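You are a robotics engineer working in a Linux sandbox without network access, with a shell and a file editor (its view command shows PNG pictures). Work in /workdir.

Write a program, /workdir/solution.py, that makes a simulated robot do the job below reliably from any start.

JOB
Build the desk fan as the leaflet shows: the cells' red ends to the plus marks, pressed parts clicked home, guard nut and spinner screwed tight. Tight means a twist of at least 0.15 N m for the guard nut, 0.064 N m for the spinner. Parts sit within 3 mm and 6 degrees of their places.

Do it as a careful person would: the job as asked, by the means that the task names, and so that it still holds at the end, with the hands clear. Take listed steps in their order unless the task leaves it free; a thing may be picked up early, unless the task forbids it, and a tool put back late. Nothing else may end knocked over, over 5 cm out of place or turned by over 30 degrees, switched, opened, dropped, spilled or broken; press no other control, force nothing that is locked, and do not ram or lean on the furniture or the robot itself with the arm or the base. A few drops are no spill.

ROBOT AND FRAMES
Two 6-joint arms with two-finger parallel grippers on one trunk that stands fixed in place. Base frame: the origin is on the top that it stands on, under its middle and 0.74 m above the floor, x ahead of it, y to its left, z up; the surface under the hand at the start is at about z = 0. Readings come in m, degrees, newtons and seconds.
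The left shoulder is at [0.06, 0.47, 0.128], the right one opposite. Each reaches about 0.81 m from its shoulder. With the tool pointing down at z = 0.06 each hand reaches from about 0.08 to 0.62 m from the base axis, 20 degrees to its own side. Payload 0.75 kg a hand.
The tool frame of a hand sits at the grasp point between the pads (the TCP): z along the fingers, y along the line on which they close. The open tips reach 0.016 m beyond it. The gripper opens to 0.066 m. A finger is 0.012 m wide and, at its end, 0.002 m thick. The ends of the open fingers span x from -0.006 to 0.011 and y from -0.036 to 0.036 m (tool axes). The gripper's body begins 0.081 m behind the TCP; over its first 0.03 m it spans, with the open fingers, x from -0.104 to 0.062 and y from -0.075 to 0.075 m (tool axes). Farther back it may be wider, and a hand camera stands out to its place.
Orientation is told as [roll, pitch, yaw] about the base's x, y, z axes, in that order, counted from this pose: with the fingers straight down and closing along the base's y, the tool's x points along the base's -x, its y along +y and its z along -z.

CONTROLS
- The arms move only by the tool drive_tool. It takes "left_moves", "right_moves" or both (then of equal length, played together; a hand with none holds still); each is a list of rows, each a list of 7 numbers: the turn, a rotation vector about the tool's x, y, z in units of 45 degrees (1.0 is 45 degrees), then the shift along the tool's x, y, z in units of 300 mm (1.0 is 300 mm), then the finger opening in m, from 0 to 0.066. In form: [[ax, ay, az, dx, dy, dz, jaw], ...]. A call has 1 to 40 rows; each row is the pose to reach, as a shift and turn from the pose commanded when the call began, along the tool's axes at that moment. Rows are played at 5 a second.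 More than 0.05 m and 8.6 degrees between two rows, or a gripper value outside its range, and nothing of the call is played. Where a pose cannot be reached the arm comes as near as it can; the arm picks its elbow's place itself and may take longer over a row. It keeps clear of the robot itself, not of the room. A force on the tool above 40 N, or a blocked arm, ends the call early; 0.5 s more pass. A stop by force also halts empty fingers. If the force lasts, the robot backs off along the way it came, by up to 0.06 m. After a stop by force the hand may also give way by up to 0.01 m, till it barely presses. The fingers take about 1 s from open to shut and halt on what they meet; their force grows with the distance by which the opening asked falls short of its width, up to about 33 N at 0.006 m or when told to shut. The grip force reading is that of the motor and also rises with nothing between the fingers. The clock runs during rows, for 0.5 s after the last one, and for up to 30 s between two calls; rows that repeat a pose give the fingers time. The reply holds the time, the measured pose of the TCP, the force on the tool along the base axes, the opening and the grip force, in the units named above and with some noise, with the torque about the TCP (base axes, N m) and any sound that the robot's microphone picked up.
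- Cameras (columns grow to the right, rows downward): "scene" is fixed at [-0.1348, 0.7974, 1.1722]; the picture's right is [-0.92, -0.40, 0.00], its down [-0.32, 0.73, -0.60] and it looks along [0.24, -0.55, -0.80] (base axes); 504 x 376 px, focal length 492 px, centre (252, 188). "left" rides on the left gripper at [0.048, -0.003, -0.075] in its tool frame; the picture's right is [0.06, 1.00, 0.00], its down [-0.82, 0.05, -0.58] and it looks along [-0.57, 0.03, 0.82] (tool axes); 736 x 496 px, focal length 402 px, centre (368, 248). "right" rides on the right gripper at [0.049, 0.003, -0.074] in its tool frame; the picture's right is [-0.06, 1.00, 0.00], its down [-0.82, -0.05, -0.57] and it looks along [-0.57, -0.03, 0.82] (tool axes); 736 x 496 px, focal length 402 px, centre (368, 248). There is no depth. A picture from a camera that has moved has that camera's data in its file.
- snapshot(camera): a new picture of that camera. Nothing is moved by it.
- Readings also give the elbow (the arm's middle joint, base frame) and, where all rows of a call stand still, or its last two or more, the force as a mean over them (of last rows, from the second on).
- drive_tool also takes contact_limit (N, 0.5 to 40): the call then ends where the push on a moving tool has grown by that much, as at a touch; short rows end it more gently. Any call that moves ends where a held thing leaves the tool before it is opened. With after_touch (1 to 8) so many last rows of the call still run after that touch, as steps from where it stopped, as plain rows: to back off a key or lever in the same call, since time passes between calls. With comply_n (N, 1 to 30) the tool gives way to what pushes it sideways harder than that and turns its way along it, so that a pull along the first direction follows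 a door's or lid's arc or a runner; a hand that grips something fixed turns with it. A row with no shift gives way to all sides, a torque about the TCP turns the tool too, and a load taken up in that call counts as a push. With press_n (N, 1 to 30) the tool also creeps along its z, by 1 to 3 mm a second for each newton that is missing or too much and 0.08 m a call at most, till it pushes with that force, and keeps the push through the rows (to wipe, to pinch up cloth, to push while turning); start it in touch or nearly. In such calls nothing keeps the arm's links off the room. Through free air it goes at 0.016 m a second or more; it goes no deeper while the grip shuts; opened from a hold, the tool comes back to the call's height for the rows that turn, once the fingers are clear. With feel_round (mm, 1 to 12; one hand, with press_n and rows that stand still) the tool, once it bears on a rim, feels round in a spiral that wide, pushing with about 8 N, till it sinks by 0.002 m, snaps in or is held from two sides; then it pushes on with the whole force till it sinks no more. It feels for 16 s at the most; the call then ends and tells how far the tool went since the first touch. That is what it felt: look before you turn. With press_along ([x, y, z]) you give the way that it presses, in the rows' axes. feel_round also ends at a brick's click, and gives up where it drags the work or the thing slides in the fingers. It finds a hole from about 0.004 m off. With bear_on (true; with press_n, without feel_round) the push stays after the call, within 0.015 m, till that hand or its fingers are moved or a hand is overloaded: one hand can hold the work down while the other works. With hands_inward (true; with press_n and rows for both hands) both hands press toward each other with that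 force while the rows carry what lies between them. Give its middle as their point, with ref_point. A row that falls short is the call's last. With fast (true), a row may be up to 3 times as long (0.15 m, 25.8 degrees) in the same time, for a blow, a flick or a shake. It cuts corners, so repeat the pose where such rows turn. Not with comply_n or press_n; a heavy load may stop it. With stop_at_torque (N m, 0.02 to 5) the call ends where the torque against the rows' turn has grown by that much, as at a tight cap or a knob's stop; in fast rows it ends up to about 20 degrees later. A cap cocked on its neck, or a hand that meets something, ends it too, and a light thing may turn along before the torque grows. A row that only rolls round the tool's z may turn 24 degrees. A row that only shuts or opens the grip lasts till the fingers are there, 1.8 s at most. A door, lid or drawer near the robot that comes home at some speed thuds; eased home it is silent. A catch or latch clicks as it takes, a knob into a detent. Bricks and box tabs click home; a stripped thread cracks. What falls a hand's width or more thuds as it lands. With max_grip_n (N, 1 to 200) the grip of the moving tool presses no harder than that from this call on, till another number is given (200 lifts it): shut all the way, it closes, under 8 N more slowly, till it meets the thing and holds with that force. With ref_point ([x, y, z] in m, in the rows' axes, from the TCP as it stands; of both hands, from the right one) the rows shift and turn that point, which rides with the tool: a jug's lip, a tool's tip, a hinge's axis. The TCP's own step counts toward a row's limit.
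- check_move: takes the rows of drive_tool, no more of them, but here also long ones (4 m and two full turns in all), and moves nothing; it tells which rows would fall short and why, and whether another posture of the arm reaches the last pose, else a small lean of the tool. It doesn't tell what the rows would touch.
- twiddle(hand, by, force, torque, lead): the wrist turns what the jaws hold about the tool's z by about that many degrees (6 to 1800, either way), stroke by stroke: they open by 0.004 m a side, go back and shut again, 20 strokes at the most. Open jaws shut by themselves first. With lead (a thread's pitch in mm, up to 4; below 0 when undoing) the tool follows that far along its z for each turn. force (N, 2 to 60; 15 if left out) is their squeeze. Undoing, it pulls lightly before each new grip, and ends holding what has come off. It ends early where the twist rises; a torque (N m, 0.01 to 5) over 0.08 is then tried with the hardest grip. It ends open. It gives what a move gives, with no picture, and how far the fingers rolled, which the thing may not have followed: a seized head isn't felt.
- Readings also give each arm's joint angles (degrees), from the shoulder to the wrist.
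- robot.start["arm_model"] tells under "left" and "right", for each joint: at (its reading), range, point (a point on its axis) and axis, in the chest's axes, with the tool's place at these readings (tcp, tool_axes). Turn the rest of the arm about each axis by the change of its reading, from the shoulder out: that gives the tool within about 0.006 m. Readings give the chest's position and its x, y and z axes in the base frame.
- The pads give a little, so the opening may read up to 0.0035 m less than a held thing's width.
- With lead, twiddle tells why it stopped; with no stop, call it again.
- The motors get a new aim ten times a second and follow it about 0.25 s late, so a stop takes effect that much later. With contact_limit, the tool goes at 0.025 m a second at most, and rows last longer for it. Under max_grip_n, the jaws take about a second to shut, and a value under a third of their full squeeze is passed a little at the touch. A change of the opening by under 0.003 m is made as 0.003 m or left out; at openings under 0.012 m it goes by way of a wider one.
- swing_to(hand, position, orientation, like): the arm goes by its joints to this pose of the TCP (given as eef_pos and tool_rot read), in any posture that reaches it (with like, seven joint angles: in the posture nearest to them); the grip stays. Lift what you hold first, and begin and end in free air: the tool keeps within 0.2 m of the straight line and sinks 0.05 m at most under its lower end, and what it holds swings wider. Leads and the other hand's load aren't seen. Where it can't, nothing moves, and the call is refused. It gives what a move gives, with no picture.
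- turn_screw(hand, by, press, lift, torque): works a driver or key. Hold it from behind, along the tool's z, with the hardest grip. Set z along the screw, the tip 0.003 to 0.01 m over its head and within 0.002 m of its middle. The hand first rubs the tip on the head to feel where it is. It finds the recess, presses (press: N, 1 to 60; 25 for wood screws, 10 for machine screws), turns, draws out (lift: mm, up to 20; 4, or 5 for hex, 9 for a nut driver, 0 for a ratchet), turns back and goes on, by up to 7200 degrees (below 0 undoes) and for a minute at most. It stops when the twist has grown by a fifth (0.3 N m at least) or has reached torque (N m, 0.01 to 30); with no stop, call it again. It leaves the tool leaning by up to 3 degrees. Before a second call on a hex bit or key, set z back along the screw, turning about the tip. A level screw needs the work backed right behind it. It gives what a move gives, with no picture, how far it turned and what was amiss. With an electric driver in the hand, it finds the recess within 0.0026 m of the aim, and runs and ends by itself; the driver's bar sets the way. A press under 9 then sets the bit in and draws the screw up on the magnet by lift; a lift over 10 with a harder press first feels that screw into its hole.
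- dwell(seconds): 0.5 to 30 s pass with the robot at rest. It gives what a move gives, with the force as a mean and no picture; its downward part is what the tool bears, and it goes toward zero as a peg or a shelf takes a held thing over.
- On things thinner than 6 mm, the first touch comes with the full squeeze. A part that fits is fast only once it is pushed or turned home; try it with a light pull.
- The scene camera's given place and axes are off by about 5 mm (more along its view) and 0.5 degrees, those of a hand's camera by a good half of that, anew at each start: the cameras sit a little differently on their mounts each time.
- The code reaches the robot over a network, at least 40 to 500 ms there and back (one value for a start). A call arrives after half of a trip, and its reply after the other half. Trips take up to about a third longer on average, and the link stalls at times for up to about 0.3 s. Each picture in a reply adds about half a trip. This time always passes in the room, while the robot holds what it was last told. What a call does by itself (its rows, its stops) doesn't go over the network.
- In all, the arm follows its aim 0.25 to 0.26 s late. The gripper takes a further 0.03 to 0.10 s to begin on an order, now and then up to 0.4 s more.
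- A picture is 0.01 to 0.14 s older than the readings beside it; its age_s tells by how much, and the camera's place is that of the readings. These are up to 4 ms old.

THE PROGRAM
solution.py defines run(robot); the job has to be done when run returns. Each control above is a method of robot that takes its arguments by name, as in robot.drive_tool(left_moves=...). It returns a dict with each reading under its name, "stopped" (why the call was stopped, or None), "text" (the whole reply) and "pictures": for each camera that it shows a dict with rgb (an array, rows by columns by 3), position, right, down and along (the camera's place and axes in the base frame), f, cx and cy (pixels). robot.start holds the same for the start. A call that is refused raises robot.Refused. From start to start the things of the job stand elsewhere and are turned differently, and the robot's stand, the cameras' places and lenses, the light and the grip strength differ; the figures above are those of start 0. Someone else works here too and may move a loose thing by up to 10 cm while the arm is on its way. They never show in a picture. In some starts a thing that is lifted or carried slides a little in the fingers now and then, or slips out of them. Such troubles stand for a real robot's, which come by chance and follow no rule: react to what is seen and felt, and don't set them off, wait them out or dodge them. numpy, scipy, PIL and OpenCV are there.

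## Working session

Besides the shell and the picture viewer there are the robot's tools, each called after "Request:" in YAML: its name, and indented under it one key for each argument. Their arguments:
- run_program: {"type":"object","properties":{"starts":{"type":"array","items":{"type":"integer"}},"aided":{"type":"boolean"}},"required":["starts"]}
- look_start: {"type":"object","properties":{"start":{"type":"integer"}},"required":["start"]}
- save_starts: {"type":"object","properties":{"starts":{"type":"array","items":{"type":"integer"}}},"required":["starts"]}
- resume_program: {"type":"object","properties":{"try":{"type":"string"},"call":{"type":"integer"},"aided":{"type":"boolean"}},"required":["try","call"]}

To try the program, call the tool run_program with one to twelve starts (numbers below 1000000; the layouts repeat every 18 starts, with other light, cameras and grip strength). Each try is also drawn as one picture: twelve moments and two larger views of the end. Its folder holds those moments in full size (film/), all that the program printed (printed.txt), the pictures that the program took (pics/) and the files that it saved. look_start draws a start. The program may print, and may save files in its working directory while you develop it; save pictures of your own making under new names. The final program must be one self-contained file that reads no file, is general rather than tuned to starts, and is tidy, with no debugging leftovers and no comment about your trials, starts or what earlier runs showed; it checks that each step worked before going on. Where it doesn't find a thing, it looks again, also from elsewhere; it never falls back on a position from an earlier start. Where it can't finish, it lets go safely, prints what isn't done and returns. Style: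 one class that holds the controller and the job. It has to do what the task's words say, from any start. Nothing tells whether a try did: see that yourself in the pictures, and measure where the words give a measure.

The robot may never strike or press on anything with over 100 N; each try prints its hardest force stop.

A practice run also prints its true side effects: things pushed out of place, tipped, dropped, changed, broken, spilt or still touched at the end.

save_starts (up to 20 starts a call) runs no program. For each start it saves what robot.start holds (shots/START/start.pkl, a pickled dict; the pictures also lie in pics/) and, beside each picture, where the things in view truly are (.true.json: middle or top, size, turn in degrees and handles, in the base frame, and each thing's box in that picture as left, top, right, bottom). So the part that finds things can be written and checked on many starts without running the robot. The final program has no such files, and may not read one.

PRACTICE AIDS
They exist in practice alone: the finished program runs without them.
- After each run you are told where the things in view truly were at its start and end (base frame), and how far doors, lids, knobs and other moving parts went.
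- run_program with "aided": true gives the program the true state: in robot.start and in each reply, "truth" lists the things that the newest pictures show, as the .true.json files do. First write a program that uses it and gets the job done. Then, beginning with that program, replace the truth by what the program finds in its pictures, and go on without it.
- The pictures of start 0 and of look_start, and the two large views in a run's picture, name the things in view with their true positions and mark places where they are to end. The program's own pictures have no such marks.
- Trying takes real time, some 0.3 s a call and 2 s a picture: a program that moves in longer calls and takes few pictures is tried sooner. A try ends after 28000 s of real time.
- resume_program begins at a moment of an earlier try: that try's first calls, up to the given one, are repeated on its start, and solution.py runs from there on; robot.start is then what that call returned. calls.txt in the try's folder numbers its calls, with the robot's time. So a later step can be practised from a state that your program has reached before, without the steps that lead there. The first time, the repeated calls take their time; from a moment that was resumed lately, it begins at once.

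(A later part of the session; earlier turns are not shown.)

```bash
cd /workdir; ls; ls src dev runs; wc -l src/*
```

```text
__pycache__
dev
pics
runs
shots
solution.py
src
src_old_0510
start0
dev:
aided.py
build.sh
bundle.pkl
bundle.py
calib.pkl
colstat.py
cover.py
crop.py
det.py
det2.py
det3.py
det4.py
devkit.py
e1.py
e2.py
e3.py
e4.py
e5.py
fanfit.py
footposes.pkl
held.py
lay.py
m1.png
m2.png
models.py
mont.py
nv.py
pfit.py
plan.py
probe_lib.py
seg.py
show.py
t1.py
t10.py
t11.py
t12.py
t13.py
t2.py
t20.py
t21.py
t22.py
t3.py
t4.py
t5.py
t6.py
t7.py
t8.py
t9.py
vis.py

runs:
002_start0
003_start2
003_start4
004_start4
005_start2
005_start3
007_start2
007_start4
008_start2
009_start2
010_start2
011_start2
012_start2
013_start2
014_start2
015_start2
016_start2
017_start2
018_start2
019_start2
020_start2
021_start100
021_start101
021_start102
021_start103
021_start104
021_start106
021_start107
021_start108
021_start111
021_start113
021_start114
021_start115
022_start2
022_start4
023_start2

src:
10_geometry.py
20_solids.py
30_parts.py
40_vision.py
45_search.py
50_arm.py
60_builder.py
70_job.py
80_run.py
   117 src/10_geometry.py
   144 src/20_solids.py
   221 src/30_parts.py
   228 src/40_vision.py
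   196 src/45_search.py
   176 src/50_arm.py
   455 src/60_builder.py
   456 src/70_job.py
     2 src/80_run.py
  1995 total
```

```bash
cd /workdir; cat src/10_geometry.py src/20_solids.py src/30_parts.py
```

```text
"""Builds the desk fan with two arms, guided by the hand cameras.

Lengths are in mm and angles in degrees, unless a name says otherwise. A pose is a 4 x 4 matrix.
"""
from contextlib import suppress
from itertools import chain, permutations, product
from types import SimpleNamespace

import cv2
import numpy as np
from scipy.spatial import ConvexHull
from scipy.spatial.transform import Rotation

# ---------------------------------------------------------------- poses

UP = np.array([0.0, 0.0, 1.0])


def pose(rot=None, at=(0, 0, 0)):
    out = np.eye(4)
    if rot is not None:
        out[:3, :3] = rot
    out[:3, 3] = at
    return out


def shift(x=0.0, y=0.0, z=0.0):
    return pose(at=(x, y, z))


def spin(vector):
    """The turn given by a rotation vector."""
    return pose(cv2.Rodrigues(np.radians(np.asarray(vector, float)))[0])


def rot_x(angle):
    return spin((angle, 0, 0))


def rot_y(angle):
    return spin((0, angle, 0))


def rot_z(angle):
    return spin((0, 0, angle))


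def inverse(t):
    return pose(t[:3, :3].T, -t[:3, :3].T @ t[:3, 3])


def carry(t, points):
    return np.asarray(points, float) @ t[:3, :3].T + t[:3, 3]


def turn_of(t):
    axis = np.array([t[2, 1] - t[1, 2], t[0, 2] - t[2, 0], t[1, 0] - t[0, 1]]) / 2
    cosine = (t[0, 0] + t[1, 1] + t[2, 2] - 1) / 2
    if cosine < -0.99:
        return np.degrees(Rotation.from_matrix(t[:3, :3]).as_rotvec())
    return np.degrees(axis / np.sinc(np.arctan2(norm(axis), cosine) / np.pi))


def twist_of(t):
    """A pose as six numbers: its shift and its rotation vector."""
    return np.concatenate([t[:3, 3], turn_of(t)])


def from_twist(six):
    return pose(spin(six[3:])[:3, :3], six[:3])


def yaw_of(t):
    return np.degrees(np.arctan2(t[1, 0] - t[0, 1], t[0, 0] + t[1, 1]))


def bearing(vector):
    return np.degrees(np.arctan2(vector[1], vector[0]))


def tilt_of(t):
    return np.degrees(np.arccos(np.clip(t[2, 2], -1, 1)))


def adjoint(t):
    """Carries a small twist from the frame t to the frame in which t is given."""
    out, (x, y, z) = np.zeros((6, 6)), np.radians(t[:3, 3])
    out[:3, :3] = out[3:, 3:] = t[:3, :3]
    out[:3, 3:] = np.array([[0, -z, y], [z, 0, -x], [-y, x, 0]]) @ t[:3, :3]
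    return out


def upright(t, z=0.0):
    return shift(*t[:2, 3], z) @ rot_z(yaw_of(t))


def raised(t, height):
    return shift(z=height) @ t


def wrap(angle, period=360.0):
    return (angle + period / 2) % period - period / 2


def unit(vectors):
    vectors = np.asarray(vectors, float)
    return vectors / np.maximum(np.linalg.norm(vectors, axis=-1, keepdims=True), 1e-9)


def ramp(value, zero, one):
    return np.clip((value - zero) / (one - zero), 0, 1)


def norm(vector):
    return float(np.linalg.norm(vector))


# ---------------------------------------------------------------- solids
# A shape holds what a camera can see of a thing (edge samples, limbs of round faces) and what
# hides other things (convex hulls, tubes). An edge sample is a row of: point, tangent, the normals
# of the two faces that meet there, 1 if it shows as a crease, and the colour.

ANY, PALE, DARK, BLUE, RED, TEAL, ORANGE, MAT = range(8)
SAMPLE_STEP = 1.0


def shape(*pieces, edges=(), limbs=(), hulls=(), tubes=()):
    def stack(own, name, width):
        return np.vstack([np.reshape(own, (-1, width))] + [getattr(p, name) for p in pieces])
    edges = stack(edges, "edges", 14)
    middle = (edges[:, :3].min(0) + edges[:, :3].max(0)) / 2 if len(edges) else np.zeros(3)
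    return SimpleNamespace(edges=edges, limbs=stack(limbs, "limbs", 7), tubes=stack(tubes, "tubes", 6),
                           hulls=list(hulls) + [h for p in pieces for h in p.hulls], middle=middle,
                           size=np.linalg.norm(edges[:, :3] - middle, axis=1).max(initial=0))


def placed(piece, t):
    """The piece at another pose. Round faces and tubes only stand a pose that keeps z."""
    edges, limbs, tubes = piece.edges.copy(), piece.limbs.copy(), piece.tubes.copy()
    edges[:, :3] = carry(t, edges[:, :3])
    edges[:, 3:12] = (edges[:, 3:12].reshape(-1, 3) @ t[:3, :3].T).reshape(-1, 9)
    for rows, heights in ((limbs, [3, 5]), (tubes, [4, 5])):
        rows[:, :2] = rows[:, :2] @ t[:2, :2].T + t[:2, 3]
        rows[:, heights] += t[2, 3]
    return shape(edges=edges, limbs=limbs, tubes=tubes, hulls=[h @ inverse(t) for h in piece.hulls])


def repeated(piece, count):
    return shape(*[placed(piece, rot_z(360 * k / count)) for k in range(count)])


def line(start, end, normal_a=UP, normal_b=UP, colour=PALE, crease=True):
    start, end = np.array(start, float), np.array(end, float)
    count = max(1, int(norm(end - start) / SAMPLE_STEP))
    along = (np.arange(count)[:, None] + 0.5) / count
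    rest = np.r_[unit(end - start), unit(normal_a), unit(normal_b), crease, colour]
    return shape(edges=np.c_[start + along * (end - start), np.tile(rest, (count, 1))])


def rectangle(x0, x1, y0, y1, z):
    return [(x0, y0, z), (x1, y0, z), (x1, y1, z), (x0, y1, z)]


def outline(corners, colour=ANY):
    """The border of a flat mark that faces up."""
    return shape(*[line(a, b, colour=colour) for a, b in zip(corners, corners[1:] + corners[:1])])


def opening(x0, x1, y0, y1, z, slope=90.0, above=0.0):
    """The rim of a rectangular hole whose walls fall at `slope` below it and at `above` over it."""
    corners = np.array(rectangle(x0, x1, y0, y1, z), float)
    sides = []
    for a, b in zip(corners, np.roll(corners, -1, 0)):
        inward = np.cross(UP, unit(b - a))
        upper, lower = (UP * np.cos(s) + inward * np.sin(s) for s in np.radians([above, slope]))
        sides.append(line(a, b, upper, lower))
    return shape(*sides)


def solid(points, colour=PALE, seen=True, hides=True):
    """The convex hull of the points."""
    hull = ConvexHull(np.array(points, float))
    sides = []
    for face, (corners, others) in enumerate(zip(hull.simplices, hull.neighbors)):
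        for k, other in enumerate(others):
            a, b = hull.equations[face, :3], hull.equations[other, :3]
            if seen and other > face and a @ b < 0.9999:
                sides.append(line(*hull.points[np.delete(corners, k)], a, b, colour, a @ b < 0.88))
    planes = np.unique(np.round(hull.equations, 4), axis=0)
    return shape(*sides, hulls=[planes] if hides else [])


def box(x0, x1, y0, y1, z0, z1, **look):
    return solid(rectangle(x0, x1, y0, y1, z0) + rectangle(x0, x1, y0, y1, z1), **look)


def lathe(profile, colour=PALE, hides=True):
    """A body of revolution about z. The (radius, z) profile runs up its outside."""
    profile = np.array(profile, float)
    steps = unit(np.diff(profile, axis=0))
    normals = np.c_[steps[:, 1], -steps[:, 0]]
    rings, limbs, tubes = [], [], []
    for (radius, z), a, b in zip(profile[1:-1], normals[:-1], normals[1:]):
        angle = np.linspace(0, 2 * np.pi, max(8, int(2 * np.pi * radius / SAMPLE_STEP)), endpoint=False)
        c, s, one = np.cos(angle), np.sin(angle), np.ones_like(angle)
        rings.append(np.c_[radius * c, radius * s, z * one, -s, c, 0 * one, a[0] * c, a[0] * s, a[1] * one,
                           b[0] * c, b[0] * s, b[1] * one, (a @ b < 0.88) * one, colour * one])
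    bore = profile[:, 0].min()
    for low, high, normal in zip(profile[:-1], profile[1:], normals):
        if normal[0] > 0.3:
            limbs.append([0, 0, *low, *high, colour])
            if hides:
                tubes.append([0, 0, bore, min(low[0], high[0]), low[1], high[1]])
    return shape(edges=np.vstack(rings), limbs=limbs, tubes=tubes)


def limb_samples(limbs, eye):
    """Edge samples along the lines where the round faces turn away from the eye."""
    rows = [np.zeros((0, 14))]
    for x, y, r0, z0, r1, z1, colour in limbs:
        length = np.hypot(r1 - r0, z1 - z0)
        outward, upward = (z1 - z0) / length, (r0 - r1) / length
        cosine = (r0 - upward * (eye[2] - z0) / outward) / max(np.hypot(eye[0] - x, eye[1] - y), 1e-6)
        if abs(cosine) >= 1 or length < SAMPLE_STEP:
            continue
        along = ((np.arange(int(length / SAMPLE_STEP)) + 0.5) / int(length / SAMPLE_STEP))[:, None]
        for sign in (-1, 1):
            angle = np.arctan2(eye[1] - y, eye[0] - x) + sign * np.arccos(cosine)
            radial = np.array([np.cos(angle), np.sin(angle), 0])
            low, high = (x, y, z0) + r0 * radial, (x, y, z1) + r1 * radial
            normal, toward = outward * radial + upward * UP, 0.01 * unit(eye - low)
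            rest = np.r_[unit(high - low), normal + toward, normal - toward, 0, colour]
            rows.append(np.c_[low + along * (high - low), np.tile(rest, (len(along), 1))])
    return np.vstack(rows)


def hidden(piece, points, eye, grow=-0.15):
    """Which of the points the piece, grown by a margin, hides from the eye."""
    rays = eye - points
    covered = np.zeros(len(points), bool)
    toward = eye - piece.middle
    if not len(points) or toward @ toward - (unit(rays) @ toward).max() ** 2 > (piece.size + 5) ** 2:
        return covered
    for planes in piece.hulls:
        start = planes[:, :3] @ points.T + planes[:, 3:] - grow
        rate = planes[:, :3] @ rays.T
        cross = -start / np.where(np.abs(rate) < 1e-9, 1e-9, rate)
        enter = np.where(rate <= -1e-9, cross, 0).max(0)
        leave = np.where(rate > -1e-9, cross, 1).min(0)
        covered |= np.maximum(enter, 0) < np.minimum(leave, 1)
    rise = np.where(np.abs(rays[:, 2]) < 1e-9, 1e-9, rays[:, 2])
    flat = np.maximum((rays[:, :2] ** 2).sum(1), 1e-9)
    for x, y, inner, outer, z0, z1 in piece.tubes:
        ends = np.clip(np.sort([(z0 - grow - points[:, 2]) / rise, (z1 + grow - points[:, 2]) / rise], 0), 0, 1)
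        start = points[:, :2] - (x, y)
        nearest = np.clip(-(start * rays[:, :2]).sum(1) / flat, *ends)
        first, last, least = (np.hypot(*(start + t[:, None] * rays[:, :2]).T) for t in (*ends, nearest))
        covered |= (ends[0] < ends[1]) & (least < outer + grow) & (np.maximum(first, last) > inner - grow)
    return covered


# ---------------------------------------------------------------- the kit
# Each part's frame has its origin under its middle and z up, as it stands on the mat and in the fan.

def rounded(half_x, half_y, corner, z):
    return [(sx * (half_x - corner + corner * np.cos(a)), sy * (half_y - corner + corner * np.sin(a)), z)
            for sx in (1, -1) for sy in (1, -1) for a in np.linspace(0, np.pi / 2, 6)]


def trimmed(piece, keep):
    """The piece with only those edge samples for which keep(x, y, z) holds."""
    piece.edges = piece.edges[keep(*piece.edges[:, :3].T)]
    return piece


def post(*steps, colour=PALE, base=0.0):
    """Round steps of (radius, top), one upon the other."""
    profile = [(0, base)]
    for radius, top in steps:
        profile += [(radius, profile[-1][1]), (radius, top)]
    return lathe(profile + [(0, profile[-1][1])], colour)


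def ring(inner, outer, z0, z1, colour=PALE):
    return lathe([(inner, z0 + 1), (inner, z0), (outer, z0), (outer, z1), (inner, z1), (inner, z0 + 1)], colour)


def puck(radius, height, chamfer, colour):
    return lathe([(0, 0), (radius, 0), (radius, height - chamfer), (radius - chamfer, height), (0, height)], colour)


def foot_shape():
    top = 19.6
    plate = solid(rounded(62.0, 68.0, 10.3, 2.2) + rounded(62.0, 68.0, 10.3, top), hides=False)
    walls = [box(*b, 2, top, seen=False) for b in
             ((-62, -37.8, -58, 58), (37.8, 62, -58, 58), (-52, 52, -68, -57.3), (-52, 52, -2.6, 68))]
    marks = [outline(rectangle(x0, x1, y - half, y + half, 8.7))
             for y in (-43.4, -16.4) for x0, x1, half in ((2.6, 21.3, 6.9), (-18.0, -6.9, 1.1))]
    socket = shape(box(-16.2, 16.2, -12.2, 12.2, top, 33.5, hides=False), opening(-11.2, 11.2, -7.2, 7.2, 32.0, 90, 50),
                   repeated(shape(box(11.2, 16.2, -12.2, 12.2, top, 33, seen=False),
                                  box(-16.2, 16.2, 7.2, 12.2, top, 33, seen=False)), 2))
    return shape(plate, *walls, opening(-37.8, 37.8, -57.3, -2.6, top), *marks, placed(socket, shift(0, 33.0)),
                 placed(post((2.8, 28.7), base=top, colour=ANY), shift(48.0, 54.0)))


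def cell_shape():
    def barrel(x0, x1, colour):
        angles = np.linspace(0, 2 * np.pi, 28, endpoint=False)
        return solid([(x, 9.0 * np.cos(a), 9.0 + 9.0 * np.sin(a)) for x in (x0, x1) for a in angles], colour)

    def terminal(x, radius):
        corners = [(radius * np.cos(a), radius * np.sin(a), 0) for a in np.linspace(0, 2 * np.pi, 28, endpoint=False)]
        return placed(outline(corners), shift(x, 0, 9) @ rot_y(90 * np.sign(x)))
    band = 23.4
    red = barrel(band, 31.4, RED)
    red.edges[red.edges[:, 0] < band + 1e-3, 13] = ANY
    return shape(trimmed(barrel(-31.8, band, BLUE), lambda x, y, z: x < band - 1e-3), red,
                 terminal(-32.0, 6.3), terminal(31.5, 5.1))


def lid_shape():
    return box(-39.7, 39.7, -29.3, 29.3, 4.6, 18.0)


def yoke_shape():
    low, high, fork = 14.8, 21.3, 45.7
    prongs = [trimmed(box(26.9, 34.9, *sorted((4.2 * s, 10.9 * s)), fork, 58.6), lambda x, y, z: z > fork + 1e-3)
              for s in (1, -1)]
    arm = trimmed(box(26.9, 34.9, -10.9, 10.9, high, fork),
                  lambda x, y, z: ((z < fork - 1e-3) | (np.abs(y) < 4)) & ((z > high + 1e-3) | (x < 28)))
    bar = trimmed(box(-34.9, 34.9, -10.9, 10.9, low, high), lambda x, y, z: (z < high - 1e-3) | (np.abs(x) < 26))
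    return shape(box(-11.2, 11.2, -6.7, 6.7, 0, low), bar, repeated(shape(arm, *prongs), 2))


def pod_shape():
    return shape(lathe([(0, 0), (22.3, 0), (25.9, 8.5), (25.9, 43.5), (24.9, 44.4), (0, 44.4)]),
                 repeated(box(25, 36.9, -4.0, 4.0, 19.4, 28.5), 2), box(-11.0, 11.0, -14.0, 14.0, 44.4, 46.3),
                 post((10.8, 58.3), base=46.3), post((2.5, 87.4), base=58.3, colour=ANY))


def back_guard_shape():
    ear = shape(trimmed(box(65, 84.7, -8.9, 8.9, 27.0, 31.7), lambda x, y, z: x > 66),
                placed(post((3.5, 35.2), (2.5, 43.7), base=31.7), shift(76.9)))
    return shape(ring(62.7, 66.0, 15.6, 31.7), lathe([(15, 0), (26.7, 0), (26.7, 2.7), (15, 2.7)]),
                 opening(-11.2, 11.2, -14.2, 14.2, 2.7), repeated(ear, 2))


def front_guard_shape():
    return shape(ring(62.9, 66.1, 0, 12.0), post((19.0, 35.3), (4.7, 40.6), base=23.9),
                 repeated(placed(ring(3.7, 8.6, 0, 4.0), shift(77.0)), 2))


def propeller_hub():
    return lathe([(2.5, 19), (2.5, 0), (14.0, 0), (14.0, 19.7), (2.5, 19.7), (2.5, 19)], TEAL)


def propeller_shape():
    corners = np.array([(10.3, 10.1, 1.1), (29.2, 39.0, 0.9), (20.9, 50.4, 3.8), (9.0, 55.1, 6.3), (-4.0, 55.7, 8.4),
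                        (-16.8, 53.2, 10.1), (-28.0, 46.8, 11.1), (-34.6, 34.6, 12.0), (-29.1, 34.5, 11.8),
                        (-20.0, 29.1, 11.9), (-13.5, 21.8, 11.8), (-6.9, 11.8, 11.9)])
    blade = [line(a, b, *(unit(np.cross(b - a, UP)) / 50 + s * UP for s in (1, -1)), TEAL)
             for a, b in zip(corners, corners[1:])]
    return shape(propeller_hub(), repeated(shape(*blade, solid(corners - 1.5 * UP, seen=False)), 3))


def knob_shape():
    return puck(11.0, 13.8, 1.2, DARK)


def nut_shape():
    return lathe([(11.4, 1), (11.4, 0), (19.1, 0), (19.1, 11.0), (12.3, 11.0), (11.4, 9.7), (11.4, 1)])


def spinner_shape():
    return puck(11.1, 16.3, 1.3, PALE)


def clip_shape():
    return puck(7.5, 14.0, 1.2, ORANGE)


def cap_shape():
    return puck(19.1, 10.2, 1.2, TEAL)


def block(half_x, half_y, top, corner=0.0, at=(0, 0)):
    """A bound of something, for keeping clear of it: an upright prism with round corners."""
    return [*at, half_x, half_y, corner, top]


def disc(radius, top, at=(0, 0)):
    return block(radius, radius, top, radius, at)


def distances(blocks, t, points):
    """How far each point is from the nearest of the blocks, which stand at the pose t."""
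    local = carry(inverse(t), points)[:, None]
    beyond = np.abs(local[..., :2] - blocks[:, :2]) - blocks[:, 2:4] + blocks[:, 4:5]
    flat = np.linalg.norm(np.maximum(beyond, 0), axis=2) + np.minimum(beyond.max(2), 0) - blocks[:, 4]
    beyond = np.stack([flat, local[..., 2] - blocks[:, 5]], -1)
    return (np.linalg.norm(np.maximum(beyond, 0), axis=2) + np.minimum(beyond.max(2), 0)).min(1)


def rim_points(blocks, step=12.0):
    """Points round the outline of the blocks, at their base."""
    points = []
    for x, y, half_x, half_y, corner, _ in blocks:
        angles = np.linspace(0, 2 * np.pi, 4 * int(np.ceil(max(half_x, half_y) * 1.6 / step)), endpoint=False)
        outward = np.c_[np.cos(angles), np.sin(angles)]
        square = np.clip(outward * 1.42, -1, 1) * (half_x - corner, half_y - corner)
        points.append(np.c_[(x, y) + square + corner * outward, 0 * angles])
    return np.vstack(points)


def grips(width, z, yaws=(0, 180), at=(0, 0), cost=0.0):
    """Ways to hold a part: how wide it is there, and where the middle of the finger tips lies."""
    return [SimpleNamespace(width=width, tips=shift(*at, z) @ rot_z(yaw) @ DOWN, cost=cost) for yaw in yaws]


def kind(piece, colour, blocks, period, holds, seats=(), entry=0.0, top=None, parent="foot", probes=(),
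         clicks=False, thread=None, stall=5.0, opening=12.0):
    """What is known of a kind of part.

    period: the turn after which it looks the same (0 if round); seats: its poses in the foot's frame;
    entry: how far over its seat it first meets the fan; stall: how far over it a light push may leave it;
    top: the gap and the height of fingers that press on it; probes: telling places and their colours;
    thread: its pitch and the twist in N m that it is tightened to; opening: how far the fingers open to leave it."""
    blocks = np.array(blocks, float)
    radius = (np.hypot(*(np.abs(blocks[:, :2]) + blocks[:, 2:4] - blocks[:, 4:5]).T) + blocks[:, 4]).max()
    return SimpleNamespace(shape=piece, built=piece, colour=colour, blocks=blocks, period=period, grips=holds,
                           seats=seats, entry=entry, top=top, parent=parent, probes=probes, clicks=clicks, thread=thread,
                           stall=stall, opening=opening, turns=range(0, 360, period or 20), count=max(len(seats), 1),
                           height=blocks[:, 5].max(), radius=radius, core=blocks[0, 2:4].min(), rim=rim_points(blocks))


def on_axis(z, x=0.0):
    return shift(x, 33, z)


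DOWN = np.diag([-1.0, 1.0, -1.0, 1.0])
TIPS = shift(3, 0, 17)
ALL_ROUND = range(0, 360, 20)
CRADLE = 4.0
KIT = {
    "foot": kind(foot_shape(), PALE, [block(62, 68, 20, 10), block(17, 13, 34, at=(0, 33)), disc(4, 30, (48, 54))], 360,
                 grips(24.4, 23, at=(0, 33)), probes=[((6, -47.5, 8.7), RED), ((18, -12.3, 8.7), RED)]),
    "cell": kind(cell_shape(), BLUE, [block(33, 9.2, 18)], 360, grips(18.2, 7),
                 [shift(0, -43.45, 9), shift(0, -16.45, 9)], 10, (7, 17.2), clicks=True, stall=6.5, opening=5,
                 probes=[((27.5, 0, 16), RED), ((-24, 0, 16), BLUE)]),
    "lid": kind(lid_shape(), PALE, [block(40, 29.5, 19)], 180, grips(59, 10),
                [shift(0, -30, 15)], 7, (20, 18), clicks=True, probes=[((0, 0, 18), PALE)]),
    "knob": kind(knob_shape(), DARK, [disc(11, 14)], 0, grips(22, 6, ALL_ROUND),
                 [shift(48, 54, 22)], 10, (4, 13.8), clicks=True, probes=[((0, 4, 14), DARK)]),
    "yoke": kind(yoke_shape(), PALE, [block(35, 11, 59)], 180, grips(21.6, 15),
                 [on_axis(21)], 16, (4, 21.3), clicks=True, stall=7),
    "pod": kind(pod_shape(), PALE, [disc(26, 45), block(37, 4, 27), disc(11, 88)], 180,
                grips(52, 28) + grips(52, 28, (30, 150, 210, 330), cost=4),
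                [on_axis(47.8)], 15, (38, 44.4), "yoke", clicks=True, stall=7),
    "back guard": kind(back_guard_shape(), PALE, [disc(66, 32), block(85, 9, 45)], 180,
                       grips(3.2, 20, at=(0, 64.4)) + grips(3.2, 20, at=(0, -64.4)),
                       [on_axis(91.3)], 15, (38, 2.7), "pod", stall=3.5, probes=[((0, 0, 1), MAT)]),
    "nut": kind(nut_shape(), PALE, [disc(19, 11)], 0, grips(38, 4, ALL_ROUND),
                [on_axis(94.3)], 14, (28, 11), "pod", thread=(1.25, 0.17), stall=10, opening=10),
    "propeller": kind(propeller_shape(), TEAL, [disc(16, 20), disc(57, 13)], 120, grips(28, 12.5, range(52, 360, 60)),
                      [on_axis(108.3)], 28, (16, 19.7), "pod", stall=3.5),
    "spinner": kind(spinner_shape(), PALE, [disc(11, 16)], 0, grips(22, 6, ALL_ROUND),
                    [on_axis(127.9)], 9, (4, 16.3), "pod", thread=(0.84, 0.09), stall=7, opening=10,
                    probes=[((0, 0, 16), PALE)]),
    "front guard": kind(front_guard_shape(), PALE, [disc(66, 30), disc(19, 42), block(86, 9, 5)], 180,
                        grips(37.8, 30) + grips(37.8, 30, (20, 160, 200, 340), cost=2),
                        [on_axis(123.0)], 14, (20, 35.3), "back guard", stall=2.5, probes=[((0, 10, 35), PALE)]),
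    "clip": kind(clip_shape(), ORANGE, [disc(7.5, 14)], 0, grips(15, 6, ALL_ROUND),
                 [on_axis(127.2, 77), on_axis(127.2, -77)], 9, (0, 14), "back guard", clicks=True, stall=5.5),
    "cap": kind(cap_shape(), TEAL, [disc(19, 10)], 0, grips(38, 3.5, ALL_ROUND),
                [on_axis(158.8)], 7, (10, 10.2), "front guard", clicks=True, probes=[((0, 0, 10), TEAL)]),
}
for kind_name, kind_of_part in KIT.items():
    kind_of_part.name = kind_name
# Once on its shaft the propeller may turn, so only its hub is looked for, and its blades may hide anything.
KIT["propeller"].built = shape(propeller_hub(), tubes=[(0, 0, 14, 56, 1, 12)])
```

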